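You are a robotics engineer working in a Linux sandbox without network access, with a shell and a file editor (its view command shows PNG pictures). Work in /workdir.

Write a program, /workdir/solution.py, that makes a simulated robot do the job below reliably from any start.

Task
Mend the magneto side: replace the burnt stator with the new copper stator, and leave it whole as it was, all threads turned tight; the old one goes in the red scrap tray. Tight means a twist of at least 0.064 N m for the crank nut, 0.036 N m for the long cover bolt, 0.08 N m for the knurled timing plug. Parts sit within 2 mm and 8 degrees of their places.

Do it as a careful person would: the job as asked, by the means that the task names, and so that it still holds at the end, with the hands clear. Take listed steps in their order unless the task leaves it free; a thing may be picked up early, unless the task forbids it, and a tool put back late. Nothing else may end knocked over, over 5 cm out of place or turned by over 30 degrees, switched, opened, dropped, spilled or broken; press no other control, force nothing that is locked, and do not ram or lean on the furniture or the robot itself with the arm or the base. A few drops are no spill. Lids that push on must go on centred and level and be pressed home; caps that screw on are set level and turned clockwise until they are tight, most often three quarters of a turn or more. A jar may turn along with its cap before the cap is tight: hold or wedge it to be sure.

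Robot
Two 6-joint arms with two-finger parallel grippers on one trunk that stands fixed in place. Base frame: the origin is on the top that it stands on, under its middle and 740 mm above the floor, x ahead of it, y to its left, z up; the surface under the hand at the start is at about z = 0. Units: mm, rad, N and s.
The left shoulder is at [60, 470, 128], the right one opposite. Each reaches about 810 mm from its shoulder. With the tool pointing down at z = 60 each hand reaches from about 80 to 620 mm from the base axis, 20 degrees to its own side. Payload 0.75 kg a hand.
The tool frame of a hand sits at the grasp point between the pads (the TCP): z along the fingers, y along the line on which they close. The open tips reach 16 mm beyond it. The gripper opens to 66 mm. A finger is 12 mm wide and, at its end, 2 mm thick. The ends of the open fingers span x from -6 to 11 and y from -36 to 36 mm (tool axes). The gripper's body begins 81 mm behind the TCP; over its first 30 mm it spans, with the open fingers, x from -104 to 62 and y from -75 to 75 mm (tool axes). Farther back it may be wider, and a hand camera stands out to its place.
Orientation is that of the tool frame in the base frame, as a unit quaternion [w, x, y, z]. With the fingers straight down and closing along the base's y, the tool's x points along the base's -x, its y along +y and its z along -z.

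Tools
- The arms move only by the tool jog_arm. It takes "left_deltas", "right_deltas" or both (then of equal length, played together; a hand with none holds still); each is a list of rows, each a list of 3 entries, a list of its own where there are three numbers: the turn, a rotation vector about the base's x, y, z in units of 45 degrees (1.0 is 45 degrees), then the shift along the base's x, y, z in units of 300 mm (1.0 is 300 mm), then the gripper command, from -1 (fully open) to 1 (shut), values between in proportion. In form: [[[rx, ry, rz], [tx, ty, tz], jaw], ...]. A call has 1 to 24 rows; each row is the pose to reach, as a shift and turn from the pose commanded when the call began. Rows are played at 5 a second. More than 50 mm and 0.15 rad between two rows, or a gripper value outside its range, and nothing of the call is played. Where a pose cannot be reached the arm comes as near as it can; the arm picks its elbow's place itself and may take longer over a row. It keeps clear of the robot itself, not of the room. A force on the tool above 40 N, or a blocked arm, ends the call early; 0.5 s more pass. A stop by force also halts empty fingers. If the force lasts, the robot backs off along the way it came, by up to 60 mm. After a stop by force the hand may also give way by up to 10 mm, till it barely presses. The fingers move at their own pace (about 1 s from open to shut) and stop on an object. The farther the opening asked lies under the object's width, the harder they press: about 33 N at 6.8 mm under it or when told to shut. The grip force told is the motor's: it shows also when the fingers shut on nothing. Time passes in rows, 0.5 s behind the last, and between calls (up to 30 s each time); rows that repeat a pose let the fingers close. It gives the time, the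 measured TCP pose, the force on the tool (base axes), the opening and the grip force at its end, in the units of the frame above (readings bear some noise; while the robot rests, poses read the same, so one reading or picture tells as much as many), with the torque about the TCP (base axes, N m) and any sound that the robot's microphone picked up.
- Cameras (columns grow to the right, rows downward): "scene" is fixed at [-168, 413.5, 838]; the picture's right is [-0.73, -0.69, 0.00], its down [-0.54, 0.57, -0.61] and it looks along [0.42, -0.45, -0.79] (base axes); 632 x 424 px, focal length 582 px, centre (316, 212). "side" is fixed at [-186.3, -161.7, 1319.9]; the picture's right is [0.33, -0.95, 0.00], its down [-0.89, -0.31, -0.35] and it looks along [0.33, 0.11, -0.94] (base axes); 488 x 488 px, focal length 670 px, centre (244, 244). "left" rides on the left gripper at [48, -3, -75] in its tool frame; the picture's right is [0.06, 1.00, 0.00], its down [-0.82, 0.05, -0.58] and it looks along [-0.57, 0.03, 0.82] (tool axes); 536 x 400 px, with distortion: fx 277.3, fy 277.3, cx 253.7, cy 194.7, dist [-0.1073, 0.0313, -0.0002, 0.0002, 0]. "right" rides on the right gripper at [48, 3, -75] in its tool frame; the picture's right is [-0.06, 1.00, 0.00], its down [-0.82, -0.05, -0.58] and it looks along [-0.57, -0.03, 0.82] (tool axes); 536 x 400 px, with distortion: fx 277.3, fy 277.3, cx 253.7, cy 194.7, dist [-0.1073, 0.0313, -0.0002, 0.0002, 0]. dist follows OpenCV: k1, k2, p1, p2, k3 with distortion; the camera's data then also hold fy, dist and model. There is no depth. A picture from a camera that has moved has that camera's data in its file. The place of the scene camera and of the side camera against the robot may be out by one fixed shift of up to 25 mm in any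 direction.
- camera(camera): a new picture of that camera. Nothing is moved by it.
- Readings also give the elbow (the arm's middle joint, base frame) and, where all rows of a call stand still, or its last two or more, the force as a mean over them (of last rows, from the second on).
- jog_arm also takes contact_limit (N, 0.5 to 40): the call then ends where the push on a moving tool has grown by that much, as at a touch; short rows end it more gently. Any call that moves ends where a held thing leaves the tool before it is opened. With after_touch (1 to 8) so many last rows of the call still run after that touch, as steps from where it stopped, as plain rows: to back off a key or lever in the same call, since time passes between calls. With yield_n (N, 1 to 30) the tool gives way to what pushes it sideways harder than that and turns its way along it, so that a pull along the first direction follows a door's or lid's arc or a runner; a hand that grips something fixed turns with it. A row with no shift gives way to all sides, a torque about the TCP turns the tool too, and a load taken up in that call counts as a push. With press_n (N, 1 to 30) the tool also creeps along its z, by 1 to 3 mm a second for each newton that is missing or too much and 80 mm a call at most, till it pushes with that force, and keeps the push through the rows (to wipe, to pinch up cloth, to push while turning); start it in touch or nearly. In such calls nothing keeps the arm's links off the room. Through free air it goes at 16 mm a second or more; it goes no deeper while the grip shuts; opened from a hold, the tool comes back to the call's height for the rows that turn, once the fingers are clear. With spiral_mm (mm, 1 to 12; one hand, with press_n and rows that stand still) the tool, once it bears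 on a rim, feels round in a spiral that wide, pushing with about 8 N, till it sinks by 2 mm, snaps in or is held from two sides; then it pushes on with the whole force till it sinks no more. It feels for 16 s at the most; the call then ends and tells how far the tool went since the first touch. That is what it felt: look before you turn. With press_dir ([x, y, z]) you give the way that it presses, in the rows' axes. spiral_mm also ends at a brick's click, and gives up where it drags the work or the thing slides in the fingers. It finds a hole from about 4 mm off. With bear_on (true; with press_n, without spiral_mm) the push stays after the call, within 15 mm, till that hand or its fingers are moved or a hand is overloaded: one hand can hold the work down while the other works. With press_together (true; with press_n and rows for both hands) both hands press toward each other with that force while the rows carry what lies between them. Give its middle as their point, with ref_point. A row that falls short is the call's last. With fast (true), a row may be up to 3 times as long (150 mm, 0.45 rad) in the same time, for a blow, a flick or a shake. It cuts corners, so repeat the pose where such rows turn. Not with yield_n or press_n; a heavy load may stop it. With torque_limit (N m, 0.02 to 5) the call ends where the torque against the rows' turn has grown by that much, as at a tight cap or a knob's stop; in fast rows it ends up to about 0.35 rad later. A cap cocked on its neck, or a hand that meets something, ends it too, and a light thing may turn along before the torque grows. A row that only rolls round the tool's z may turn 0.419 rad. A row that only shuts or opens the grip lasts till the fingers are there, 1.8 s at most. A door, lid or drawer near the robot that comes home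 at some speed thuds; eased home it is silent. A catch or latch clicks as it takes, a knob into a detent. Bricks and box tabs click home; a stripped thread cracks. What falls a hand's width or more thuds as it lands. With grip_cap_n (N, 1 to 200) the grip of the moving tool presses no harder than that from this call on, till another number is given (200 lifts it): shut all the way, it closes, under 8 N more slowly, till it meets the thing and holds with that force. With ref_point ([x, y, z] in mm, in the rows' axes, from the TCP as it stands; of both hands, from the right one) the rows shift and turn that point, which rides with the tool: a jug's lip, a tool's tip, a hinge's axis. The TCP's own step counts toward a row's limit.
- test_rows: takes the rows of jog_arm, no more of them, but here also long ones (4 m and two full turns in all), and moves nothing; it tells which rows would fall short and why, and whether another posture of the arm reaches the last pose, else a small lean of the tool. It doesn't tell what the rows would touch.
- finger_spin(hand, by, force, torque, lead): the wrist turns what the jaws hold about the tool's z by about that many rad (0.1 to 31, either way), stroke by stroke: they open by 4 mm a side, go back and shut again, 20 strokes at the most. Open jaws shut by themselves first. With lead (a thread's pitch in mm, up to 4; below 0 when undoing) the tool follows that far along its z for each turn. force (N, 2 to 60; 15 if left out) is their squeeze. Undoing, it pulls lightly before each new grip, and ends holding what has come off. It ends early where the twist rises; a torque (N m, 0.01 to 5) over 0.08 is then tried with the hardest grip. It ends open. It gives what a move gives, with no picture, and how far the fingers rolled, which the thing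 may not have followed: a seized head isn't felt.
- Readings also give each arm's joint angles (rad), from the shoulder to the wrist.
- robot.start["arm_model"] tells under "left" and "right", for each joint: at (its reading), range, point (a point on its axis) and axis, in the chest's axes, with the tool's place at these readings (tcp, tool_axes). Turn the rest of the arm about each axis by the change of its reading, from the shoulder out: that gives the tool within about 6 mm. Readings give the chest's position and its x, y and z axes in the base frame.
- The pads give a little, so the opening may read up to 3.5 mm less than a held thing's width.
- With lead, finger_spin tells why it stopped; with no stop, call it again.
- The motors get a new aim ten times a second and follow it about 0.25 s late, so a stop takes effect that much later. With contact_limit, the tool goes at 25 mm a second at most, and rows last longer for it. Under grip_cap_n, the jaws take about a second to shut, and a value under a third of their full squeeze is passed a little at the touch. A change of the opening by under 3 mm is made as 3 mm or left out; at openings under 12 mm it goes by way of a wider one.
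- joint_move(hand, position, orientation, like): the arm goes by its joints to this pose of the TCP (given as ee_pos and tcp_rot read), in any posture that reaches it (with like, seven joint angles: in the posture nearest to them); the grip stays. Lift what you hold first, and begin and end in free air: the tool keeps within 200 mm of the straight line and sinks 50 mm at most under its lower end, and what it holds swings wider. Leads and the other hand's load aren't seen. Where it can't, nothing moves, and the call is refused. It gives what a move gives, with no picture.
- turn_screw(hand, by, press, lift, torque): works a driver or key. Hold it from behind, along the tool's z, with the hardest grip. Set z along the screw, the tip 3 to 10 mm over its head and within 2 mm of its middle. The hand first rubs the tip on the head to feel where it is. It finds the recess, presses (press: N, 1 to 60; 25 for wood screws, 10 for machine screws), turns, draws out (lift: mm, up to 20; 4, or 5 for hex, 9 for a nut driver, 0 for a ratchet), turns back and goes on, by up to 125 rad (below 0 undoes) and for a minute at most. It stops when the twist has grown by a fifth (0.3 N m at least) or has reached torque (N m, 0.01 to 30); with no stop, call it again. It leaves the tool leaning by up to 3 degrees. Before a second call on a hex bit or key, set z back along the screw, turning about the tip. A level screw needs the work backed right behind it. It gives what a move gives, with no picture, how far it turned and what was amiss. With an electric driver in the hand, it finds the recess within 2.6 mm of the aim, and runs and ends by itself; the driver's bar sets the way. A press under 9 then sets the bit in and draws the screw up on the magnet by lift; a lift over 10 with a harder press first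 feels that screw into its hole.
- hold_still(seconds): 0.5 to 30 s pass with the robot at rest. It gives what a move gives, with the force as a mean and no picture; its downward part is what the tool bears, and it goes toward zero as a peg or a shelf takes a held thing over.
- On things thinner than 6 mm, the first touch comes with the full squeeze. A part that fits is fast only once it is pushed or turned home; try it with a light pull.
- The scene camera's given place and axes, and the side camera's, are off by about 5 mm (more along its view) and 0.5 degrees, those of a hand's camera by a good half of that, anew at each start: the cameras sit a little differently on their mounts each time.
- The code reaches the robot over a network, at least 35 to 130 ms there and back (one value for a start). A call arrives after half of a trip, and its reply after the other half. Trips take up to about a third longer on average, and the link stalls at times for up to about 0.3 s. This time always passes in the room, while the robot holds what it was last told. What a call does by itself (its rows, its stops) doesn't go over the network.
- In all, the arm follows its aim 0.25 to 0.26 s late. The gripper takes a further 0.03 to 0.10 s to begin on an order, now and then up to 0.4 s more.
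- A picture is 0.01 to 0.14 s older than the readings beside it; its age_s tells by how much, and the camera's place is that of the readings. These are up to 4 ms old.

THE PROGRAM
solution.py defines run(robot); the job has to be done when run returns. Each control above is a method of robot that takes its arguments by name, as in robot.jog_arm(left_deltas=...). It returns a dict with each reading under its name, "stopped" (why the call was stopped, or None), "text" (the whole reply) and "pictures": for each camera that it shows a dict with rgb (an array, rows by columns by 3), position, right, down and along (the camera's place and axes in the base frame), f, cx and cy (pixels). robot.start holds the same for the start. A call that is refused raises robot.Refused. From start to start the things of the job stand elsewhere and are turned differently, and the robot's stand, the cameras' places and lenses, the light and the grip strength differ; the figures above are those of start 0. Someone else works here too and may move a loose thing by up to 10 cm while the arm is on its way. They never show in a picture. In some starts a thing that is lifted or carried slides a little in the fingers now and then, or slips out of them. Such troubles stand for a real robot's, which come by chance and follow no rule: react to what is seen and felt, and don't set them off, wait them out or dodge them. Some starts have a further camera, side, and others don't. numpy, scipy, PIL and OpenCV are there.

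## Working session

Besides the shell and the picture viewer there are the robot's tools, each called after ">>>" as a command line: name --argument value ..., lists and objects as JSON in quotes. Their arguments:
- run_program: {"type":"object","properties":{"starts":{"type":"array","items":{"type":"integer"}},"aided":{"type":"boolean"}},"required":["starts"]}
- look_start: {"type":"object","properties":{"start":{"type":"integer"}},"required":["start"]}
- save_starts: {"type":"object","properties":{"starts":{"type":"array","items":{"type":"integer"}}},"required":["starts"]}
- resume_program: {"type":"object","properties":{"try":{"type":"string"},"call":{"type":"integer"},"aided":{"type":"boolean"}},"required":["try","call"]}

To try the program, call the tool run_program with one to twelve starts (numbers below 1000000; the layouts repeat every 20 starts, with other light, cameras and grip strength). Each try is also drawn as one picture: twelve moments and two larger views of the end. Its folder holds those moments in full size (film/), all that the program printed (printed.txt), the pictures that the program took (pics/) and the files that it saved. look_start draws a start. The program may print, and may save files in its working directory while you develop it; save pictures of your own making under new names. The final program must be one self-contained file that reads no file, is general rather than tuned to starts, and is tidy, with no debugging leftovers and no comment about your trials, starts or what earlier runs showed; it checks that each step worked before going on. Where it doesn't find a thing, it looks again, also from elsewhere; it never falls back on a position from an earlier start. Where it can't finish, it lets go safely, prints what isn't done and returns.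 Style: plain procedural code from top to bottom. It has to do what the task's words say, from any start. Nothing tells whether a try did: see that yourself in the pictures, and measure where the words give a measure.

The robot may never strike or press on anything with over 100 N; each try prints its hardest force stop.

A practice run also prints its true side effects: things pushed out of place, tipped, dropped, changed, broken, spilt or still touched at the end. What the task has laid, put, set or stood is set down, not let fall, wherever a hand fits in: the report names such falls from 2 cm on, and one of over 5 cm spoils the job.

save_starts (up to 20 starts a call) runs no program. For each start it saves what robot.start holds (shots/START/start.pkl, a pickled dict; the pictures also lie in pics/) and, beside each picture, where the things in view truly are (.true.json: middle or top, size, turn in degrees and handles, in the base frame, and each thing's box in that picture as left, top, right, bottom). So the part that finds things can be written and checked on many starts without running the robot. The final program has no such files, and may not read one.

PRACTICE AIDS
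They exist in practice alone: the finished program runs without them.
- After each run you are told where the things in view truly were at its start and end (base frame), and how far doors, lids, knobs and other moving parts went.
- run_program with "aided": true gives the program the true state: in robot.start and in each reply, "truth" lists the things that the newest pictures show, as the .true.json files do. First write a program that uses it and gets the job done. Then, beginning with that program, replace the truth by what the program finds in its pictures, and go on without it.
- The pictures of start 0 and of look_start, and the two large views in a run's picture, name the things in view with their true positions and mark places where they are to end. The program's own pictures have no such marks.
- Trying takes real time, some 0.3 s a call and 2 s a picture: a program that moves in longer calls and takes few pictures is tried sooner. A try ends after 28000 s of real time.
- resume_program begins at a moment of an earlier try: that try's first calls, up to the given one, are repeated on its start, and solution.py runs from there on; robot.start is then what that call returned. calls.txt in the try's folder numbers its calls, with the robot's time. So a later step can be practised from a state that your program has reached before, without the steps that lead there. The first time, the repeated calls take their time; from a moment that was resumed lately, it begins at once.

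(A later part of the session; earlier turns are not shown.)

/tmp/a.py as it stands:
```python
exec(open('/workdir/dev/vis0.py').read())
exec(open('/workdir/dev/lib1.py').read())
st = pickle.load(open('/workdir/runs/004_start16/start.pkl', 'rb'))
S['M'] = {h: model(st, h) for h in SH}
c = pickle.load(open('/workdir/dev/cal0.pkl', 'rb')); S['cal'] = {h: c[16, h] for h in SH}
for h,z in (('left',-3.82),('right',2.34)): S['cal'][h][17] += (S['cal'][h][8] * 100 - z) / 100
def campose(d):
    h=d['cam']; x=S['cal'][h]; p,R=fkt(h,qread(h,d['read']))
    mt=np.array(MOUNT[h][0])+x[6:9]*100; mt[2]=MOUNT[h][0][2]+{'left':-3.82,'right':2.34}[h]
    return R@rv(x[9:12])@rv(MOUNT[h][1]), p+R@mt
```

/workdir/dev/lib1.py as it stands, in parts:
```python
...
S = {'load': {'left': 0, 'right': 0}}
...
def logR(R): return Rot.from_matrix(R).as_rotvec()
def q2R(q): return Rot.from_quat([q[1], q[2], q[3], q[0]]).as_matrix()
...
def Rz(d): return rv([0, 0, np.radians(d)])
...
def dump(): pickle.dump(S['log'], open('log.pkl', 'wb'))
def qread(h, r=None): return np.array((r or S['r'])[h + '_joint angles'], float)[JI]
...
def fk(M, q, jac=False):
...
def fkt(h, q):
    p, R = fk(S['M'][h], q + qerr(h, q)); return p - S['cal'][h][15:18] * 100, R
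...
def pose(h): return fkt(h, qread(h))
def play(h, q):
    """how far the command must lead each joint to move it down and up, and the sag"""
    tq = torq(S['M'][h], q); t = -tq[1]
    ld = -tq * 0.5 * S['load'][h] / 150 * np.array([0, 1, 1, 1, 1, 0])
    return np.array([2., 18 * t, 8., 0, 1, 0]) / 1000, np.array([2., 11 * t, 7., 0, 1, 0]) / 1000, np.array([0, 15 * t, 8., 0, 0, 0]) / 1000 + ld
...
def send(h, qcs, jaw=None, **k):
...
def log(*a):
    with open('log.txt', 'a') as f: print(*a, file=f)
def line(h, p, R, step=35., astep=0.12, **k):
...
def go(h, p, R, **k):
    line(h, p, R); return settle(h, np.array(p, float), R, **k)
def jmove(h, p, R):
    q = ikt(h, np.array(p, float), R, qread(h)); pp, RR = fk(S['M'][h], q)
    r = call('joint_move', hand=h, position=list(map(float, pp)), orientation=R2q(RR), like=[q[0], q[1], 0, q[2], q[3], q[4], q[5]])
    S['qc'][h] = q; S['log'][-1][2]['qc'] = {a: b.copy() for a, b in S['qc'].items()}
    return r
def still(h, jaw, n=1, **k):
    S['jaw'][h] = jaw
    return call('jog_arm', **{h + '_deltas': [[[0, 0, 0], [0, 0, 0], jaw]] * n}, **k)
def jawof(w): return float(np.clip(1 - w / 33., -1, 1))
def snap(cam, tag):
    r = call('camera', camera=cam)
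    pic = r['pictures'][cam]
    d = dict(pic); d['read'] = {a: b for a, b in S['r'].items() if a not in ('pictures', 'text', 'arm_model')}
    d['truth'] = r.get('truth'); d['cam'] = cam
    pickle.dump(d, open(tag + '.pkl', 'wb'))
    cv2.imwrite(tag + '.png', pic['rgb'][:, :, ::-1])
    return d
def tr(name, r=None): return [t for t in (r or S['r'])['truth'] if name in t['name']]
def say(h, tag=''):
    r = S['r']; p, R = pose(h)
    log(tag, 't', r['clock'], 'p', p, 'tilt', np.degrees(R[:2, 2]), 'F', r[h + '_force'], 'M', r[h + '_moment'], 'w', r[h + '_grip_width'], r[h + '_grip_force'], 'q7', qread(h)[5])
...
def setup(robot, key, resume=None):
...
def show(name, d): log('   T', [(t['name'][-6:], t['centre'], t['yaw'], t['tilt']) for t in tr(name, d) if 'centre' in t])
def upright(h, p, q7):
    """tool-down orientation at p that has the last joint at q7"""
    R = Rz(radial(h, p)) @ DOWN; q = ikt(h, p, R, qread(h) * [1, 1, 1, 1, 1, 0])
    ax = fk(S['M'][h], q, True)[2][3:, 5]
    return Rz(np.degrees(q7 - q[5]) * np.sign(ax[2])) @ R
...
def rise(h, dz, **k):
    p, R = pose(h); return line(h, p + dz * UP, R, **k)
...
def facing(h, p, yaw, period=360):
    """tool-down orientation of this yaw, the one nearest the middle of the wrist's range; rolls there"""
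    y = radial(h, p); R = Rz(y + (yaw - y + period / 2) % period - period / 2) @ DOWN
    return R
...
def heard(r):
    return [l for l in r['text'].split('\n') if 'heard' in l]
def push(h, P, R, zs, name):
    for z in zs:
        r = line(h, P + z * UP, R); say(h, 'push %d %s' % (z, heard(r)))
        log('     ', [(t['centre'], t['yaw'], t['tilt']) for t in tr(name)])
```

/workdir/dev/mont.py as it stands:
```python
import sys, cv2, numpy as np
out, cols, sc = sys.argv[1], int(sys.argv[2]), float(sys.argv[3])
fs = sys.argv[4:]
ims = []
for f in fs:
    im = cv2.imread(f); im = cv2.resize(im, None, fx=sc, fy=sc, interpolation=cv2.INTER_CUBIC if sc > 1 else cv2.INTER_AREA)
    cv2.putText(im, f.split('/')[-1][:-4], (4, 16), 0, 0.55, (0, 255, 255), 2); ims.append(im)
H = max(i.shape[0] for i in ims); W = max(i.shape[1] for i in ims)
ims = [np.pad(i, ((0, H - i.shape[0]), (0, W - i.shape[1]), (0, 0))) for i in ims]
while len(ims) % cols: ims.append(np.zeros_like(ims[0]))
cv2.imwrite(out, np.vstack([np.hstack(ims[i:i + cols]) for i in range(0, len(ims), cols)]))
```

```bash
cd /workdir && cat runs/023_start16/log.txt | cut -c1-200 | grep -v 'allow a turn[^/]*$' && python dev/mont.py /tmp/m.png 3 1.0 runs/023_start16/{a0,a3,b0,b1,b2,b3}.png
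```

```text
 t 885.8 p [  65.45 -232.19   20.72] tilt [ 0.15 -0.14] F [-0.2, 0.3, -4.5] M [0.29, -0.04, 0.06] w 66.0 0.0 q7 1.895
 t 891.5 p [  65.4  -231.97   21.21] tilt [ 0.27 -0.03] F [0.7, -1.6, -1.6] M [0.06, -0.09, 0.06] w 56.3 33.1 q7 1.899
   T [('stator', [60.0, -233.0, 8.0], 157.0, 0)]
   T [('stator', [62.0, -235.0, 132.0], 157.0, 0)]
 t 893.5 p [  65.98 -233.    145.15] tilt [-0.04 -0.13] F [0.3, -1.4, -7.0] M [0.28, 0.07, 0.04] w 56.3 33.2 q7 1.888
   T [('stator', [244.0, 58.0, 114.0], -92.0, 2)]
 t 903.8 p [242.59  62.95 137.05] tilt [0.15 0.68] F [-2.2, -8.0, -1.4] M [0.23, -0.06, 0.01] w 56.3 32.8 q7 -0.353
   T [('stator', [244.0, 58.0, 81.0], -92.0, 2)]
 t 920.0 p [241.42  61.92  95.33] tilt [-0.22 -0.69] F [5.2, 15.3, -0.8] M [-0.08, 0.06, -0.04] w 56.2 33.5 q7 -0.351
616
push 93 [] t 921.5 p [242.43  63.    91.89] tilt [0.23 0.06] F [9.6, 30.4, 2.9] M [-0.33, 0.08, 0.04] w 56.2 32.8 q7 -0.351
      [([245.0, 60.0, 78.0], -92.0, 1)]
push 89 [] t 922.8 p [243.41  62.92  87.34] tilt [0.19 0.14] F [0.2, -1.6, -0.3] M [-0.06, -0.03, 0.06] w 56.2 32.5 q7 -0.361
      [([245.0, 60.0, 73.0], -91.0, 2)]
push 85 [] t 924.0 p [243.36  62.78  85.49] tilt [0.19 0.14] F [2.0, 5.1, 2.3] M [-0.23, 0.07, 0.09] w 56.2 32.7 q7 -0.36
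      [([245.0, 60.0, 71.0], -91.0, 2)]
push 81 [] t 925.2 p [242.95  62.81  81.84] tilt [0.08 0.18] F [2.2, 4.6, 3.3] M [0.22, 0.0, 0.08] w 56.2 33.6 q7 -0.36
      [([245.0, 60.0, 67.0], -91.0, 1)]
push 77 [] t 926.5 p [242.9   62.7   81.03] tilt [0.16 0.39] F [6.5, 19.5, 11.7] M [-0.1, 0.21, 0.08] w 56.2 33.0 q7 -0.36
      [([245.0, 60.0, 67.0], -91.0, 1)]
push 73 [] t 927.7 p [243.04  63.09  81.43] tilt [0.3  0.77] F [-1.2, -4.0, 7.6] M [0.37, 0.26, 0.17] w 56.2 32.9 q7 -0.36
      [([245.0, 60.0, 67.0], -91.0, 1)]
push 69 [] t 929.0 p [242.91  62.72  80.83] tilt [0.26 0.66] F [-1.5, -6.0, 11.7] M [0.17, 0.33, 0.1] w 56.2 33.1 q7 -0.36
      [([245.0, 60.0, 67.0], -91.0, 1)]
push 65 [] t 930.3 p [242.97  62.88  81.04] tilt [0.31 0.82] F [1.0, 4.5, 20.3] M [-0.17, 0.42, 0.1] w 56.2 33.1 q7 -0.358
      [([245.0, 60.0, 67.0], -91.0, 0)]
[]
   T [('stator', [245.0, 60.0, 67.0], -91.0, 0)]
629
```

View /tmp/m.png

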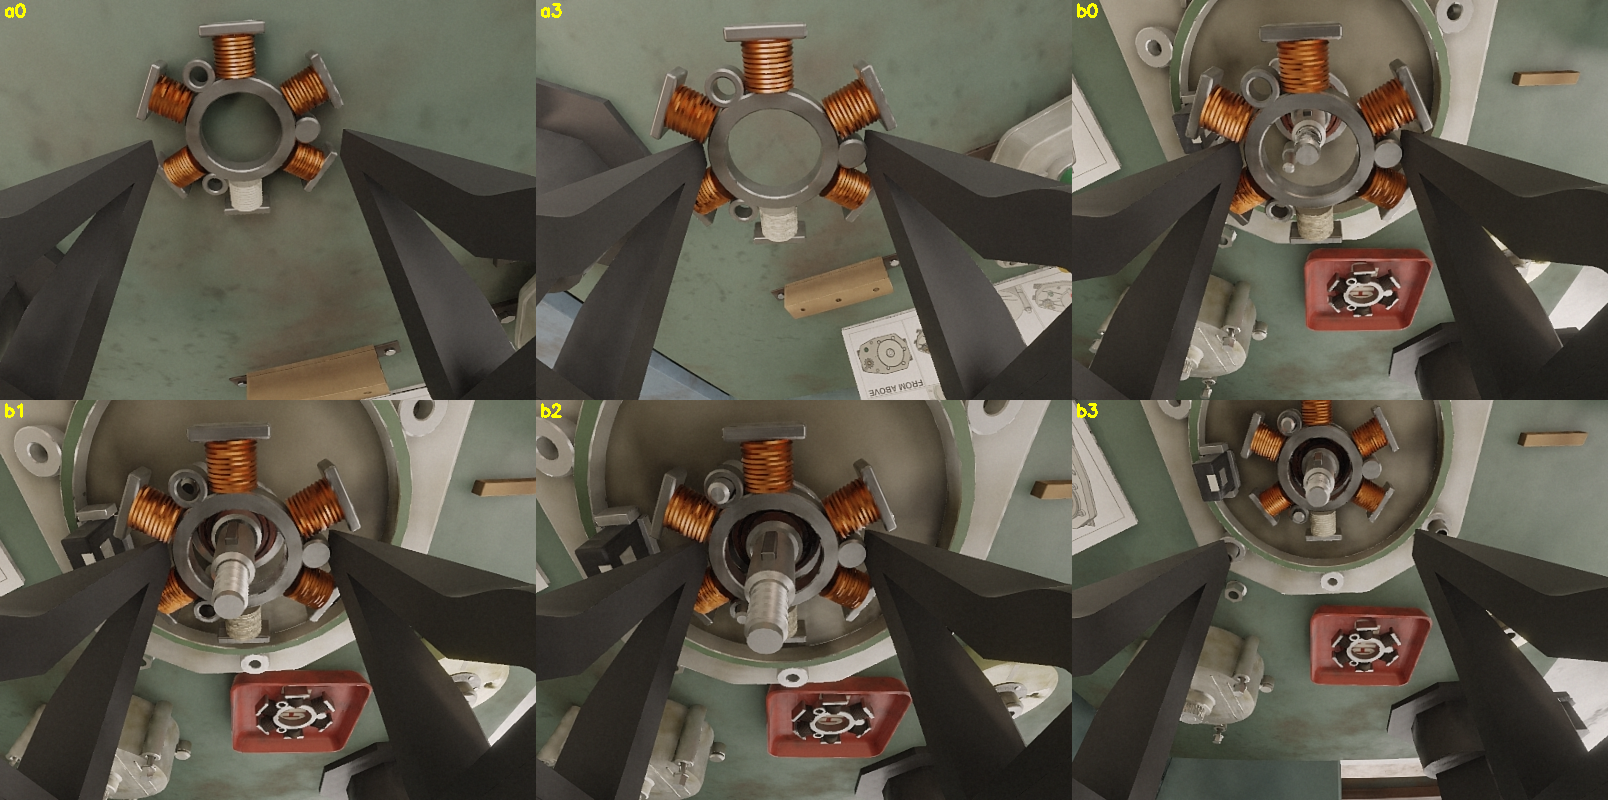

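```bash
cd /workdir && cat > /tmp/b.py <<'E'
exec(open('/tmp/a.py').read())
L=pickle.load(open('runs/023_start16/log.pkl','rb'))
for i in range(596,629):
    n,k,r=L[i]
    if 'left_ee_pos' not in r: print(i+1,n,[t['centre'] for t in r['truth'] if 'copper' in t['name']]); continue
    q=qread('right',r); p,R=fkt('right',q)
    print(i+1,r['clock'],p,np.round(q,3),np.round((r['qc']['right']-q)*1000) if 'qc' in r else '',[t['centre'] for t in r['truth'] if 'copper' in t['name']], r['text'].split('\n')[-1][:60] if 'allow' not in r['text'].split('\n')[-1] else '')
E
python /tmp/b.py
```

```text
597 893.5 [  65.98 -233.    145.15] [ 1.54 -0.34  2.21 -0.08  1.33  1.89] [  4. -14. -13.  -1.  -2.   6.] [[62.0, -235.0, 132.0]] chest axes: [[1.0, 0.0, 0.0], [0.0, 1.0, 0.0], [0.0, 0.0, 1.
598 camera [[62.0, -235.0, 132.0]]
599 898.2 [239.52  54.33 139.21] [ 1.25  0.89  0.47 -0.08  1.84 -0.35] [  0. -21.  -8.  -1.   1.   1.] [[241.0, 51.0, 125.0]] chest axes: [[1.0, 0.0, 0.0], [0.0, 1.0, 0.0], [0.0, 0.0, 1.
600 899.5 [240.36  56.68 136.69] [ 1.25  0.91  0.45 -0.08  1.84 -0.35] [  2. -13. -14.  -2.  -0.   1.] [[242.0, 53.0, 122.0]] chest axes: [[1.0, 0.0, 0.0], [0.0, 1.0, 0.0], [0.0, 0.0, 1.
601 900.9 [239.95  56.71 136.55] [ 1.25  0.9   0.46 -0.08  1.84 -0.35] [  0. -27. -11.  -2.   2.  -2.] [[242.0, 53.0, 122.0]] chest axes: [[1.0, 0.0, 0.0], [0.0, 1.0, 0.0], [0.0, 0.0, 1.
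602 902.4 [242.21  61.91 134.36] [ 1.25  0.97  0.33 -0.08  1.89 -0.35] [  0. -36.  18.   2.  -9.   6.] [[243.0, 57.0, 119.0]] chest axes: [[1.0, 0.0, 0.0], [0.0, 1.0, 0.0], [0.0, 0.0, 1.
603 903.8 [242.59  62.95 137.05] [ 1.25  1.    0.25 -0.08  1.93 -0.35] [  0.  -4. -33.  -0.  15.   1.] [[243.0, 57.0, 112.0]] chest axes: [[1.0, 0.0, 0.0], [0.0, 1.0, 0.0], [0.0, 0.0, 1.
604 camera [[244.0, 58.0, 114.0]]
605 905.5 [241.66  60.37  97.45] [ 1.25  0.9   0.59 -0.08  1.71 -0.35] [  2. -17. -35.  -2.   8.  -1.] [[244.0, 57.0, 83.0]] chest axes: [[1.0, 0.0, 0.0], [0.0, 1.0, 0.0], [0.0, 0.0, 1.
606 906.9 [242.38  61.2   97.86] [ 1.25  0.9   0.59 -0.08  1.71 -0.35] [  0.  -8. -27.   2.  10.   0.] [[244.0, 58.0, 84.0]] chest axes: [[1.0, 0.0, 0.0], [0.0, 1.0, 0.0], [0.0, 0.0, 1.
607 908.4 [242.3   60.99  97.81] [ 1.25  0.9   0.59 -0.08  1.71 -0.35] [  2.  -5. -33.  -0.  13.  -0.] [[244.0, 58.0, 84.0]] chest axes: [[1.0, 0.0, 0.0], [0.0, 1.0, 0.0], [0.0, 0.0, 1.
608 909.9 [242.01  60.17  96.51] [ 1.25  0.91  0.58 -0.08  1.72 -0.35] [  2. -12. -23.  -0.   5.   1.] [[244.0, 57.0, 82.0]] chest axes: [[1.0, 0.0, 0.0], [0.0, 1.0, 0.0], [0.0, 0.0, 1.
609 911.3 [242.03  60.23  97.3 ] [ 1.25  0.9   0.59 -0.08  1.72 -0.35] [  3.  -7. -32.   0.  18.  -0.] [[244.0, 57.0, 82.0]] chest axes: [[1.0, 0.0, 0.0], [0.0, 1.0, 0.0], [0.0, 0.0, 1.
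610 912.8 [240.71  59.91  99.15] [ 1.25  0.92  0.56 -0.08  1.75 -0.34] [  1. -16.  -9.   0.  -4.  -2.] [[243.0, 56.0, 85.0]] chest axes: [[1.0, 0.0, 0.0], [0.0, 1.0, 0.0], [0.0, 0.0, 1.
611 914.2 [240.27  58.66  99.55] [ 1.25  0.92  0.55 -0.08  1.76 -0.34] [ -0. -17.  -7.   0.  -4.  -1.] [[242.0, 55.0, 85.0]] chest axes: [[1.0, 0.0, 0.0], [0.0, 1.0, 0.0], [0.0, 0.0, 1.
612 915.7 [240.63  59.67  98.94] [ 1.25  0.92  0.55 -0.08  1.75 -0.34] [ -0. -13. -15.   0.   7.  -2.] [[243.0, 56.0, 85.0]] chest axes: [[1.0, 0.0, 0.0], [0.0, 1.0, 0.0], [0.0, 0.0, 1.
613 917.1 [240.6   59.59  98.15] [ 1.25  0.92  0.55 -0.08  1.76 -0.34] [ -0. -19.  -5.   0.  -6.  -3.] [[242.0, 55.0, 84.0]] chest axes: [[1.0, 0.0, 0.0], [0.0, 1.0, 0.0], [0.0, 0.0, 1.
614 918.5 [241.16  61.19  97.22] [ 1.25  0.92  0.55 -0.08  1.75 -0.34] [ -0. -30. -10.   0.   4.  -4.] [[243.0, 57.0, 83.0]] chest axes: [[1.0, 0.0, 0.0], [0.0, 1.0, 0.0], [0.0, 0.0, 1.
615 920.0 [241.42  61.92  95.33] [ 1.25  0.92  0.56 -0.08  1.73 -0.35] [ -0. -29. -18.   0.   7.   2.] [[244.0, 58.0, 81.0]] chest axes: [[1.0, 0.0, 0.0], [0.0, 1.0, 0.0], [0.0, 0.0, 1.
616 camera [[244.0, 58.0, 81.0]]
617 921.5 [242.43  63.    91.89] [ 1.25  0.9   0.61 -0.09  1.69 -0.35] [ -0. -25. -22.   3.  11.   3.] [[245.0, 60.0, 78.0]] chest axes: [[1.0, 0.0, 0.0], [0.0, 1.0, 0.0], [0.0, 0.0, 1.
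618 922.8 [243.41  62.92  87.34] [ 1.25  0.9   0.62 -0.09  1.67 -0.36] [  2.  -9. -22.   2.  13.  13.] [[245.0, 60.0, 73.0]] chest axes: [[1.0, 0.0, 0.0], [0.0, 1.0, 0.0], [0.0, 0.0, 1.
619 924.0 [243.36  62.78  85.49] [ 1.25  0.9   0.64 -0.09  1.66 -0.36] [  2.  -9. -15.   2.   6.  12.] [[245.0, 60.0, 71.0]] chest axes: [[1.0, 0.0, 0.0], [0.0, 1.0, 0.0], [0.0, 0.0, 1.
620 925.2 [242.95  62.81  81.84] [ 1.25  0.9   0.65 -0.08  1.65 -0.36] [  2.  -9. -15.   0.   6.  12.] [[245.0, 60.0, 67.0]] chest axes: [[1.0, 0.0, 0.0], [0.0, 1.0, 0.0], [0.0, 0.0, 1.
621 926.5 [242.9   62.7   81.03] [ 1.25  0.89  0.67 -0.08  1.64 -0.36] [  2.  -3. -16.   0.   4.  12.] [[245.0, 60.0, 67.0]] chest axes: [[1.0, 0.0, 0.0001], [0.0, 1.0, 0.0], [-0.0001, 
622 927.7 [243.04  63.09  81.43] [ 1.25  0.88  0.68 -0.08  1.62 -0.36] [  2.   4. -14.  -0.   3.  12.] [[245.0, 60.0, 67.0]] chest axes: [[1.0, 0.0, 0.0001], [0.0, 1.0, 0.0], [-0.0001, 
623 929.0 [242.91  62.72  80.83] [ 1.25  0.88  0.68 -0.08  1.62 -0.36] [  2.   4.  -2.  -0. -11.  12.] [[245.0, 60.0, 67.0]] chest axes: [[1.0, 0.0, 0.0001], [0.0, 1.0, 0.0], [-0.0001, 
624 930.3 [242.97  62.88  81.04] [ 1.25  0.88  0.69 -0.08  1.62 -0.36] [  2.   7.   6.  -0. -19.  10.] [[245.0, 60.0, 67.0]] chest axes: [[1.0, 0.0, 0.0001], [0.0, 1.0, 0.0], [-0.0001, 
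625 camera [[245.0, 60.0, 67.0]]
626 931.7 [243.1   63.25  81.65] [ 1.25  0.88  0.68 -0.08  1.62 -0.36] [  1. -11.  -3.  -0.  -5.   3.] [[245.0, 60.0, 67.0]] chest axes: [[1.0, 0.0, 0.0], [0.0, 1.0, 0.0], [0.0, 0.0, 1.
627 933.0 [242.97  62.88  81.04] [ 1.25  0.88  0.69 -0.08  1.62 -0.36]  [[245.0, 60.0, 67.0]] chest axes: [[1.0, 0.0, 0.0], [0.0, 1.0, 0.0], [0.0, 0.0, 1.
628 934.4 [243.06  63.16 126.48] [ 1.25  1.01  0.27 -0.08  1.92 -0.36] [  0. -51.  18.  -0.  -9.   3.] [[245.0, 60.0, 67.0]] chest axes: [[1.0, 0.0, 0.0], [0.0, 1.0, 0.0], [0.0, 0.0, 1.
629 camera [[245.0, 60.0, 67.0]]
```

```bash
cd /workdir && cat > /tmp/b.py <<'E'
exec(open('/tmp/a.py').read())
L=pickle.load(open('runs/023_start16/log.pkl','rb'))
np.set_printoptions(precision=1)
for h,idx in (('right',list(range(552,629,4))),('left',range(10,540,50))):
  for i in idx:
    n,k,r=L[i]
    if 'left_ee_pos' not in r: continue
    q=qread(h,r); p,R=fk(S['M'][h],q)
    print(h,i+1,np.array(r[h+'_ee_pos']),p-r[h+'_ee_pos'],1000*logR(R@q2R(r[h+'_tcp_rot']).T),r[h+'_joint angles'])
print(S['cal']['right'][:6]*57.3, S['cal']['right'][15:]*100)
print(L[602][2]['text'])
E
python /tmp/b.py
```

```text
right 553 [  78.7 -236.6  119.1] [ 0.2 -0.2 -0.2] [ 0.2 -1.2  0.3] [1.559, -0.305, 0.0, 2.267, -0.086, 1.234, -1.497]
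right 561 [ 125.6 -245.6  120.9] [-0.3 -0.  -0.1] [-1.6  0.4  1. ] [1.358, -0.307, 0.0, 2.262, -0.087, 1.244, -0.01]
right 569 [  76.  -286.2   49.4] [ 0.1 -0.   0. ] [ 1.4 -0.2  0.5] [1.56, -0.34, 0.0, 2.564, -0.086, 0.972, 0.003]
right 573 [  78.1 -284.8  119.7] [ 0.3  0.2 -0. ] [-0.1 -0.7  1. ] [1.56, -0.485, 0.0, 2.405, -0.086, 1.269, 0.005]
right 577 [  76.6 -237.2   57.7] [0.4 0.1 0.5] [1.  0.5 1.9] [1.56, -0.192, 0.0, 2.393, -0.086, 0.995, 1.506]
right 585 [  80.  -238.3   42.3] [-0.1  0.2 -0. ] [ 1.3 -0.1  3.1] [1.545, -0.154, 0.0, 2.421, -0.086, 0.93, 1.902]
right 589 [  80.5 -235.8   41.2] [-0.3  0.3  0.2] [1.  1.1 2.6] [1.543, -0.154, 0.0, 2.424, -0.086, 0.911, 1.897]
right 593 [  79.3 -237.1   19.6] [ 0.5 -0.1 -0.1] [ 0.2 -0.3  0.2] [1.541, -0.087, 0.0, 2.45, -0.086, 0.834, 1.895]
right 597 [  84.1 -237.6  143.6] [ 0.  -0.2 -0.2] [-1.6  1.2  1. ] [1.536, -0.335, 0.0, 2.206, -0.082, 1.328, 1.888]
right 601 [248.3  52.1 132.9] [-0.4 -0.1 -0.3] [ 0.9  1.5 -0.5] [1.253, 0.899, 0.0, 0.459, -0.08, 1.836, -0.347]
right 605 [250.   54.9  93.7] [-0.2  0.3 -0.1] [ 0.1 -0.1  1. ] [1.253, 0.897, 0.0, 0.595, -0.082, 1.712, -0.347]
right 609 [250.   54.8  92.6] [0.1 0.3 0.9] [ 2.4 -1.   0.8] [1.253, 0.902, 0.0, 0.586, -0.084, 1.719, -0.346]
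right 613 [249.   54.3  95. ] [-0.3  0.2 -0.5] [0.2 0.  1.1] [1.255, 0.922, 0.0, 0.545, -0.084, 1.756, -0.344]
right 617 [250.8  57.7  88.2] [-0.2  0.1 -0.2] [-0.2 -0.8 -0.4] [1.255, 0.901, 0.0, 0.606, -0.087, 1.688, -0.351]
right 621 [251.2  57.4  77.1] [-0.1 -0.  -0.1] [-0.6  0.6  1.2] [1.253, 0.888, 0.0, 0.667, -0.084, 1.635, -0.36]
left 11 [242.4 136.7 136.5] [ 0.1 -0.   0.2] [-0.2 -0.9 -0.6] [1.082, 0.101, 0.0, 1.754, -0.024, 1.274, 2.702]
left 61 [242.8 136.9 139.8] [-0.3  0.   0.1] [-1.   0.6  1.5] [1.08, 0.098, 0.0, 1.747, -0.021, 1.285, -2.698]
left 111 [176.1  13.6 136.1] [ 0.3 -0.4  0.7] [-1.1  0.4  1.1] [1.33, 0.401, 0.0, 1.319, -0.021, 1.408, -2.697]
left 161 [315.1  18.6 135.5] [-0.2 -0.1 -0.4] [-0.1 -0.1 -2. ] [1.065, 0.592, 0.0, 1.009, -0.021, 1.532, 2.693]
left 211 [244.3  57.4 159.1] [-0.4 -0.  -0.1] [ 0.4  0.9 -0.1] [1.161, 0.326, 0.0, 1.36, -0.021, 1.45, 0.002]
left 261 [411.9 308.6 228.8] [ 0.   0.3 -0. ] [-0.6 -1.1 -0.2] [0.442, 0.075, 0.0, 1.477, -0.024, 1.564, -0.005]
left 311 [208.3  54.9 134.7] [0.1 0.1 0.1] [ 0.9 -0.2 -0.5] [1.237, 0.302, 0.0, 1.478, -0.021, 1.356, 1.272]
left 361 [244.6  56.4 118.9] [-0.2  0.1 -0.4] [2.5 0.4 0.6] [1.161, 0.353, 0.0, 1.456, -0.023, 1.325, -2.693]
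left 411 [340.  188.1  30.8] [ 0.4 -0.1  0.3] [-2.1 -0.6  0.1] [0.798, 0.302, 0.0, 1.855, -0.023, 0.977, 0.0]
left 461 [ 69.9 222.2  84.7] [-0.2  0.5 -0.1] [ 2.1 -0.  -1.3] [1.545, -0.255, 0.0, 2.346, -0.019, 1.025, 0.382]
left 511 [206.  267.6  30.7] [ 0.5 -0.1  0.2] [-2.9 -1.4  0.5] [0.958, -0.115, 0.0, 2.426, -0.023, 0.813, -0.606]
[-1.3 -0.5  0.2  4.8 -2.5  0.4] [7.9 5.  0.3]
clock: 903.8
left_ee_pos: [251.5, 330.1, 253.1]
left_tcp_rot: [0.014, 0.32, 0.947, 0.006]
left_force: [0.6, 0.1, 0.0]
left_moment: [0.01, 0.02, 0.02]
left_grip_width: 66.0
left_grip_force: 0.0
left_joint angles: [0.649, -0.415, 0.0, 1.899, -0.021, 1.635, -0.003]
left_elbow: [6.9, 510.0, 427.0]
right_ee_pos: [250.1, 58.4, 133.5]
right_tcp_rot: [0.002, 0.708, -0.704, 0.044]
right_force: [-2.2, -8.0, -1.4]
right_moment: [0.23, -0.06, 0.01]
right_grip_width: 56.3
right_grip_force: 32.8
right_joint angles: [1.253, 1.004, 0.0, 0.251, -0.082, 1.93, -0.353]
right_elbow: [148.9, -199.1, 238.8]
right joints allow a turn about the tool's z of: [3.316, -2.618]
chest position: [-0.0, -0.0, 128.0]
chest axes: [[1.0, 0.0, 0.0], [0.0, 1.0, 0.0], [0.0, 0.0, 1.0]]
```

```bash
cd /workdir && cat >> dev/lib1.py <<'E'
def force(h, F, q=None, n=3, jaw=None, **k):
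    """lean on the joints so that the tool pushes with F"""
    q = qread(h) if q is None else q; J = fk(S['M'][h], q, True)[2]
    s = J[:3].T @ F / 1000 / 150; dn, up, sag = play(h, q)
    qc = q + s - sag; q0 = S['qc'][h]
    return send(h, [q0 + (qc - q0) * (i + 1) / n for i in range(n)] + [qc] * 2, jaw, **k)
E
cat > /tmp/p.py <<'E'
def run(robot):
    setup(robot, 16, ('023_start16', 625)); E = np.array([245, 60, 0.]); h = 'right'
    q = qread(h)
    for F in (10, 15, 20, 25, 30, 35):
        r = force(h, -F * UP, q); say(h, 'F %d %s' % (F, heard(r))); show('copper', r)
        if heard(r): break
    force(h, 0 * UP); say(h)
    for F in (4, 7):
        r = force(h, F * UP); say(h, 'F %d %s' % (F, heard(r))); show('copper', r)
    for F in (10, 15, 20, 25, 30, 35):
        r = force(h, -F * UP, q); say(h, 'F %d %s' % (F, heard(r))); show('copper', r)
        if heard(r): break
    force(h, 0 * UP); r = still(h, -1); log(heard(r)); rise(h, 50); d = snap(h, 'b3'); show('copper', d)
    log(len(S['log']))
    dump()
E
cat dev/lib1.py /tmp/p.py > solution.py
```

```text
(no output)
```

>>> resume_program --try "023_start16" --call 625 --aided true

```text
start 16: the program ran to its end; ended at 957 s after 15 calls; force stops 3, the hardest at 41 N; side effects: none; picture: runs/024_start16/film.png
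truly, at the start (base frame, mm): small sprocket middle [270.0, -72.0, 69.0], turned -90.0 degrees; domed magneto cover middle [244.0, 69.0, 94.0], turned -90.0 degrees; neutral switch middle [200.0, -65.0, 64.0], turned -90.0 degrees; copper stator middle [61.0, -233.0, 8.0], turned 158.0 degrees; sprocket collar middle [270.0, -72.0, 81.0], turned -90.0 degrees; long cover bolt middle [316.0, 22.0, 88.0], turned -90.0 degrees; long cover bolt middle [242.0, 140.0, 88.0], turned -90.0 degrees; long cover bolt middle [177.0, 18.0, 88.0], turned -90.0 degrees; knurled timing plug middle [245.0, 60.0, 130.0], turned -90.0 degrees; mag scrap top [210.0, 274.0, 4.0], turned -95.0 degrees; red scrap tray middle [210.0, 274.0, 11.0], turned -95.0 degrees; leaflet middle [513.0, -98.0, 133.0], turned -88.0 degrees
truly, at the end (base frame, mm): small flywheel middle [70.0, 229.0, 19.0], turned -86.0 degrees; thick washer middle [70.0, 229.0, 40.0], turned -86.0 degrees; small sprocket middle [270.0, -72.0, 69.0], turned -90.0 degrees; hollow dowel middle [309.0, 110.0, 60.0], turned -87.0 degrees; hollow dowel middle [175.0, 100.0, 60.0], turned -86.0 degrees; domed magneto cover middle [410.0, 317.0, 34.0], turned -90.0 degrees; oil seal middle [245.0, 60.0, 55.0], turned -90.0 degrees; neutral switch middle [200.0, -65.0, 64.0], turned -90.0 degrees; copper stator middle [245.0, 60.0, 66.0], turned -91.0 degrees; pick-up coil middle [303.0, 60.0, 64.0], turned -90.0 degrees; sprocket collar middle [270.0, -72.0, 81.0], turned -90.0 degrees; crank nut middle [342.0, 188.0, 6.0], turned -17.0 degrees; long cover bolt middle [481.0, 271.0, 37.0], turned 92.0 degrees; long cover bolt middle [408.0, 388.0, 37.0], turned -27.0 degrees; long cover bolt middle [343.0, 266.0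, 37.0], turned 67.0 degrees; knurled timing plug middle [411.0, 309.0, 70.0], turned -90.0 degrees
```

```bash
cd /workdir && cat runs/024_start16/log.txt | cut -c1-200
```

```text
F 10 [] t 932.1 p [243.31  62.63  81.19] tilt [0.48 0.95] F [-1.0, -7.4, 15.9] M [0.25, 0.06, 0.01] w 56.2 32.8 q7 -0.358
   T [('stator', [245.0, 60.0, 67.0], -91.0, 0)]
F 15 ['heard: snap'] t 933.8 p [243.79  61.78  80.31] tilt [0.3  0.77] F [2.2, 7.3, 29.0] M [-0.05, 0.17, 0.04] w 56.2 33.3 q7 -0.358
   T [('stator', [245.0, 60.0, 66.0], -91.0, 0)]
 t 935.4 p [242.77  62.32  79.32] tilt [0.35 0.93] F [7.4, 24.2, 7.6] M [-0.27, 0.33, -0.04] w 56.2 32.7 q7 -0.358
F 4 [] t 937.1 p [242.9   62.69  79.93] tilt [0.39 1.04] F [4.2, 13.1, -3.4] M [-0.27, 0.05, 0.02] w 56.2 33.2 q7 -0.358
   T [('stator', [245.0, 60.0, 66.0], -91.0, 0)]
F 7 [] t 938.8 p [242.9   62.69  79.93] tilt [0.39 1.04] F [4.4, 12.9, -8.1] M [-0.34, -0.16, -0.03] w 56.2 33.0 q7 -0.358
   T [('stator', [245.0, 60.0, 66.0], -91.0, 0)]
F 10 [] t 940.4 p [243.28  62.58  80.14] tilt [0.4  0.73] F [-2.6, -4.9, 18.2] M [0.38, -0.13, 0.07] w 56.2 33.3 q7 -0.358
   T [('stator', [245.0, 60.0, 66.0], -91.0, 0)]
F 15 [] t 942.1 p [243.22  62.41  80.32] tilt [0.44 0.84] F [0.4, 2.1, 29.7] M [0.11, 0.07, 0.03] w 56.2 32.8 q7 -0.358
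   T [('stator', [245.0, 60.0, 66.0], -91.0, 0)]
F 20 [] t 943.7 p [242.98  61.71  79.68] tilt [0.38 0.68] F [2.6, 7.3, 38.2] M [0.19, 0.07, -0.02] w 56.2 33.1 q7 -0.358
   T [('stator', [245.0, 60.0, 66.0], -91.0, 0)]
STOP stopped in row 4 (right hand): the force on the tool passed its limit at 40 N (the readings are from after the stop); the commanded pose is now the measured one
F 25 [] t 945.1 p [244.58  62.21  79.09] tilt [0.54 0.93] F [8.0, 21.7, 4.3] M [-0.1, 0.28, -0.11] w 63.8 0.9 q7 -0.354
   T [('stator', [245.0, 60.0, 66.0], -91.0, 0)]
STOP stopped in row 5 (right hand): the force on the tool passed its limit at 41 N (the readings are from after the stop); the commanded pose is now the measured one
F 30 [] t 946.6 p [243.42  62.36  77.62] tilt [0.5  0.82] F [6.8, 24.1, 5.7] M [-0.23, 0.22, -0.06] w 57.9 4.6 q7 -0.347
   T [('stator', [245.0, 60.0, 66.0], -91.0, 0)]
STOP stopped in row 4 (right hand): the force on the tool passed its limit at 41 N (the readings are from after the stop); the commanded pose is now the measured one
F 35 [] t 948.0 p [243.31  62.65  75.73] tilt [0.37 0.62] F [7.2, 22.8, 5.1] M [0.59, 0.03, -0.01] w 59.4 8.6 q7 -0.34
   T [('stator', [245.0, 60.0, 66.0], -91.0, 0)]
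[]
   T [('stator', [245.0, 60.0, 66.0], -91.0, 0)]
640
```

```bash
cd /workdir && cat > /tmp/p.py <<'E'
def run(robot):
    setup(robot, 16, ('024_start16', 640)); E = np.array([245, 60, 0.]); h = 'right'
    p, R = pose(h); line(h, np.array([235, 20, 150.]), R); P = np.array([200, -200, 200.]); line(h, P, R); jmove(h, P + [0, -50, 50], upright(h, P, 0))
    h = 'left'; N = np.array([70, 229, 0.])
    R = facing(h, N, -86); line(h, N + 150 * UP, R, jaw=jawof(44)); G = N - 3.2 * R[:, 0] * 0
    go(h, G + 70 * UP, R); snap(h, 'a0'); go(h, G + 46 * UP, R); say(h)
    still(h, 1., 1, grip_cap_n=200); say(h); d = snap(h, 'a2'); show('flyw', d); S['load'][h] = 3
    line(h, G + 170 * UP, R); d = snap(h, 'a3'); show('flyw', d); say(h)
    yaw = tr('flyw', d)[0]['yaw']; R = Rz(-90 - yaw) @ R
    line(h, E + 170 * UP, R); go(h, E + 160 * UP, R); d = snap(h, 'b0'); show('flyw', d); say(h)
    go(h, E + 140 * UP, R); d = snap(h, 'b1'); show('flyw', d); say(h); log(len(S['log']))
    for z in (134, 128, 122, 117, 112, 107, 102, 98, 94):
        push(h, E, R, (z,), 'flyw'); show('washer', S['r'])
    d = snap(h, 'b2'); log(len(S['log']))
    S['load'][h] = 0; q = qread(h)
    for F in (5, 9, 12):
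        r = force(h, -F * UP, q); say(h, 'F %d %s' % (F, heard(r))); show('flyw', r)
    force(h, 0 * UP); r = still(h, jawof(44)); log(heard(r)); rise(h, 60); d = snap(h, 'b3'); show('flyw', d); show('washer', d)
    log(len(S['log']))
    dump()
E
cat dev/lib1.py /tmp/p.py > solution.py
```

```text
(no output)
```

>>> resume_program --try "024_start16" --call 640 --aided true

```text
start 16: the program ran to its end; ended at 1015 s after 44 calls; force stops 6, the hardest at 46 N; side effects: none; picture: runs/025_start16/film.png
truly, at the start (base frame, mm): small sprocket middle [270.0, -72.0, 69.0], turned -90.0 degrees; domed magneto cover middle [244.0, 69.0, 94.0], turned -90.0 degrees; neutral switch middle [200.0, -65.0, 64.0], turned -90.0 degrees; copper stator middle [61.0, -233.0, 8.0], turned 158.0 degrees; sprocket collar middle [270.0, -72.0, 81.0], turned -90.0 degrees; long cover bolt middle [316.0, 22.0, 88.0], turned -90.0 degrees; long cover bolt middle [242.0, 140.0, 88.0], turned -90.0 degrees; long cover bolt middle [177.0, 18.0, 88.0], turned -90.0 degrees; knurled timing plug middle [245.0, 60.0, 130.0], turned -90.0 degrees; mag scrap top [210.0, 274.0, 4.0], turned -95.0 degrees; red scrap tray middle [210.0, 274.0, 11.0], turned -95.0 degrees; leaflet middle [513.0, -98.0, 133.0], turned -88.0 degrees
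truly, at the end (base frame, mm): small flywheel middle [245.0, 60.0, 75.0], turned -87.0 degrees; thick washer middle [22.0, 359.0, 12.0], turned 135.0 degrees; small sprocket middle [270.0, -72.0, 69.0], turned -90.0 degrees; hollow dowel middle [309.0, 110.0, 60.0], turned -87.0 degrees; hollow dowel middle [175.0, 100.0, 60.0], turned -86.0 degrees; domed magneto cover middle [410.0, 317.0, 34.0], turned -90.0 degrees; neutral switch middle [200.0, -65.0, 64.0], turned -90.0 degrees; copper stator middle [245.0, 60.0, 66.0], turned -91.0 degrees; pick-up coil middle [303.0, 60.0, 64.0], turned -90.0 degrees; sprocket collar middle [270.0, -72.0, 81.0], turned -90.0 degrees; crank nut middle [342.0, 188.0, 6.0], turned -17.0 degrees; long cover bolt middle [481.0, 271.0, 37.0], turned 92.0 degrees; long cover bolt middle [408.0, 388.0, 37.0], turned -27.0 degrees; long cover bolt middle [343.0, 266.0, 37.0], turned 67.0 degrees; knurled timing plug middle [411.0, 309.0, 70.0], turned -90.0 degrees; burnt stator middle [209.0, 273.0, 12.0], turned -90.0 degrees
```

```bash
cd /workdir && cat runs/025_start16/log.txt | cut -c1-200;  python dev/mont.py /tmp/m.png 3 1.0 runs/025_start16/{a0,a3,b0,b1,b2,b3}.png
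```

```text
 t 969.2 p [ 70.34 229.48  46.54] tilt [-0.13 -0.15] F [-0.4, -1.6, -2.7] M [0.12, -0.1, -0.04] w 43.9 0.3 q7 0.045
 t 970.3 p [ 70.06 229.47  46.54] tilt [ 0.14 -0.14] F [0.4, -0.9, 0.2] M [0.04, 0.35, 0.05] w 28.7 33.3 q7 0.054
   T [('ywheel', [71.0, 229.0, 19.0], -86.0, 0)]
   T [('ywheel', [70.0, 230.0, 141.0], -86.0, 0)]
 t 972.5 p [ 70.14 230.57 168.36] tilt [ 0.17 -0.12] F [1.2, 0.7, -11.2] M [-0.31, -0.12, -0.01] w 28.7 32.4 q7 0.054
   T [('ywheel', [244.0, 62.0, 131.0], -90.0, 1)]
 t 991.0 p [243.94  62.46 158.27] tilt [-0.25  0.93] F [0.9, -0.8, -6.2] M [0.02, 0.01, 0.02] w 28.7 32.7 q7 -0.4
STOP stopped in row 3 (left hand): the held thing left the tool; the commanded pose is now the measured one
   T [('ywheel', [245.0, 60.0, 75.0], -87.0, 0)]
 t 993.0 p [244.46  60.31 140.12] tilt [ 0.13 -0.22] F [-1.5, 2.6, -1.3] M [-0.17, 0.0, -0.02] w 0.0 25.7 q7 -0.4
667
push 134 [] t 994.4 p [245.99  60.04 133.26] tilt [0.14 0.04] F [2.4, -5.8, 3.2] M [0.31, 0.13, 0.0] w 0.0 25.7 q7 -0.4
      [([245.0, 60.0, 75.0], -87.0, 0)]
   T [('washer', [22.0, 359.0, 12.0], 135.0, 90)]
push 128 [] t 995.7 p [246.35  61.45 126.3 ] tilt [0.   0.35] F [-1.5, 4.8, -0.4] M [-0.34, -0.01, 0.02] w 0.0 25.9 q7 -0.401
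      [([245.0, 60.0, 75.0], -87.0, 0)]
   T [('washer', [22.0, 359.0, 12.0], 135.0, 90)]
push 122 [] t 997.0 p [246.33  61.49 125.59] tilt [0.12 0.09] F [0.6, -2.5, 11.2] M [0.39, 0.1, -0.01] w 0.0 25.5 q7 -0.405
      [([245.0, 60.0, 75.0], -87.0, 0)]
   T [('washer', [22.0, 359.0, 12.0], 135.0, 90)]
push 117 [] t 998.2 p [246.47  61.17 125.79] tilt [ 0.33 -0.38] F [-6.0, 14.6, 8.8] M [-0.19, 0.03, 0.01] w 0.0 25.7 q7 -0.405
      [([245.0, 60.0, 75.0], -87.0, 0)]
   T [('washer', [22.0, 359.0, 12.0], 135.0, 90)]
push 112 [] t 999.5 p [246.34  61.46 126.13] tilt [ 0.42 -0.59] F [-2.2, 5.9, 22.7] M [0.5, 0.27, 0.01] w 0.0 26.1 q7 -0.403
      [([245.0, 60.0, 75.0], -87.0, 0)]
   T [('washer', [22.0, 359.0, 12.0], 135.0, 90)]
push 107 [] t 1000.8 p [246.18  61.81 125.74] tilt [ 0.56 -0.9 ] F [-2.6, 5.9, 28.4] M [0.64, 0.24, 0.02] w 0.0 25.7 q7 -0.403
      [([245.0, 60.0, 75.0], -87.0, 0)]
   T [('washer', [22.0, 359.0, 12.0], 135.0, 90)]
STOP stopped in row 3 (left hand): the force on the tool passed its limit at 44 N (the readings are from after the stop); the commanded pose is now the measured one
push 102 [] t 1001.9 p [246.13  61.92 125.69] tilt [ 0.8  -1.43] F [-2.7, 6.4, -3.3] M [-0.28, -0.11, 0.01] w 0.0 25.6 q7 -0.403
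      [([245.0, 60.0, 75.0], -87.0, 0)]
   T [('washer', [22.0, 359.0, 12.0], 135.0, 90)]
STOP stopped in row 3 (left hand): the force on the tool passed its limit at 45 N (the readings are from after the stop); the commanded pose is now the measured one
push 98 [] t 1003.2 p [246.13  61.92 125.69] tilt [ 0.8  -1.43] F [-0.2, 0.0, -0.2] M [0.23, 0.1, 0.01] w 0.0 25.7 q7 -0.403
      [([245.0, 60.0, 75.0], -87.0, 0)]
   T [('washer', [22.0, 359.0, 12.0], 135.0, 90)]
STOP stopped in row 3 (left hand): the force on the tool passed its limit at 46 N (the readings are from after the stop); the commanded pose is now the measured one
push 94 [] t 1004.3 p [246.16  61.87 125.61] tilt [ 0.98 -1.84] F [-0.2, 1.6, -0.3] M [0.13, 0.02, -0.03] w 0.0 26.4 q7 -0.403
      [([245.0, 60.0, 75.0], -87.0, 0)]
   T [('washer', [22.0, 359.0, 12.0], 135.0, 90)]
677
F 5 [] t 1006.0 p [246.16  61.87 125.61] tilt [ 0.98 -1.84] F [-0.3, 2.2, 15.0] M [-0.04, 0.02, 0.01] w 0.0 25.7 q7 -0.403
   T [('ywheel', [245.0, 60.0, 75.0], -87.0, 0)]
F 9 [] t 1007.7 p [246.16  61.87 125.61] tilt [ 0.98 -1.84] F [0.7, -2.2, 25.9] M [0.25, 0.19, 0.02] w 0.0 25.8 q7 -0.403
   T [('ywheel', [245.0, 60.0, 75.0], -87.0, 0)]
F 12 [] t 1009.4 p [245.51  61.58 125.61] tilt [ 1.03 -1.82] F [-1.4, 3.5, 24.5] M [-0.22, -0.06, 0.04] w 0.0 25.9 q7 -0.403
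   T [('ywheel', [245.0, 60.0, 75.0], -87.0, 0)]
[]
   T [('ywheel', [245.0, 60.0, 75.0], -87.0, 0)]
   T [('washer', [22.0, 359.0, 12.0], 135.0, 90)]
684
```

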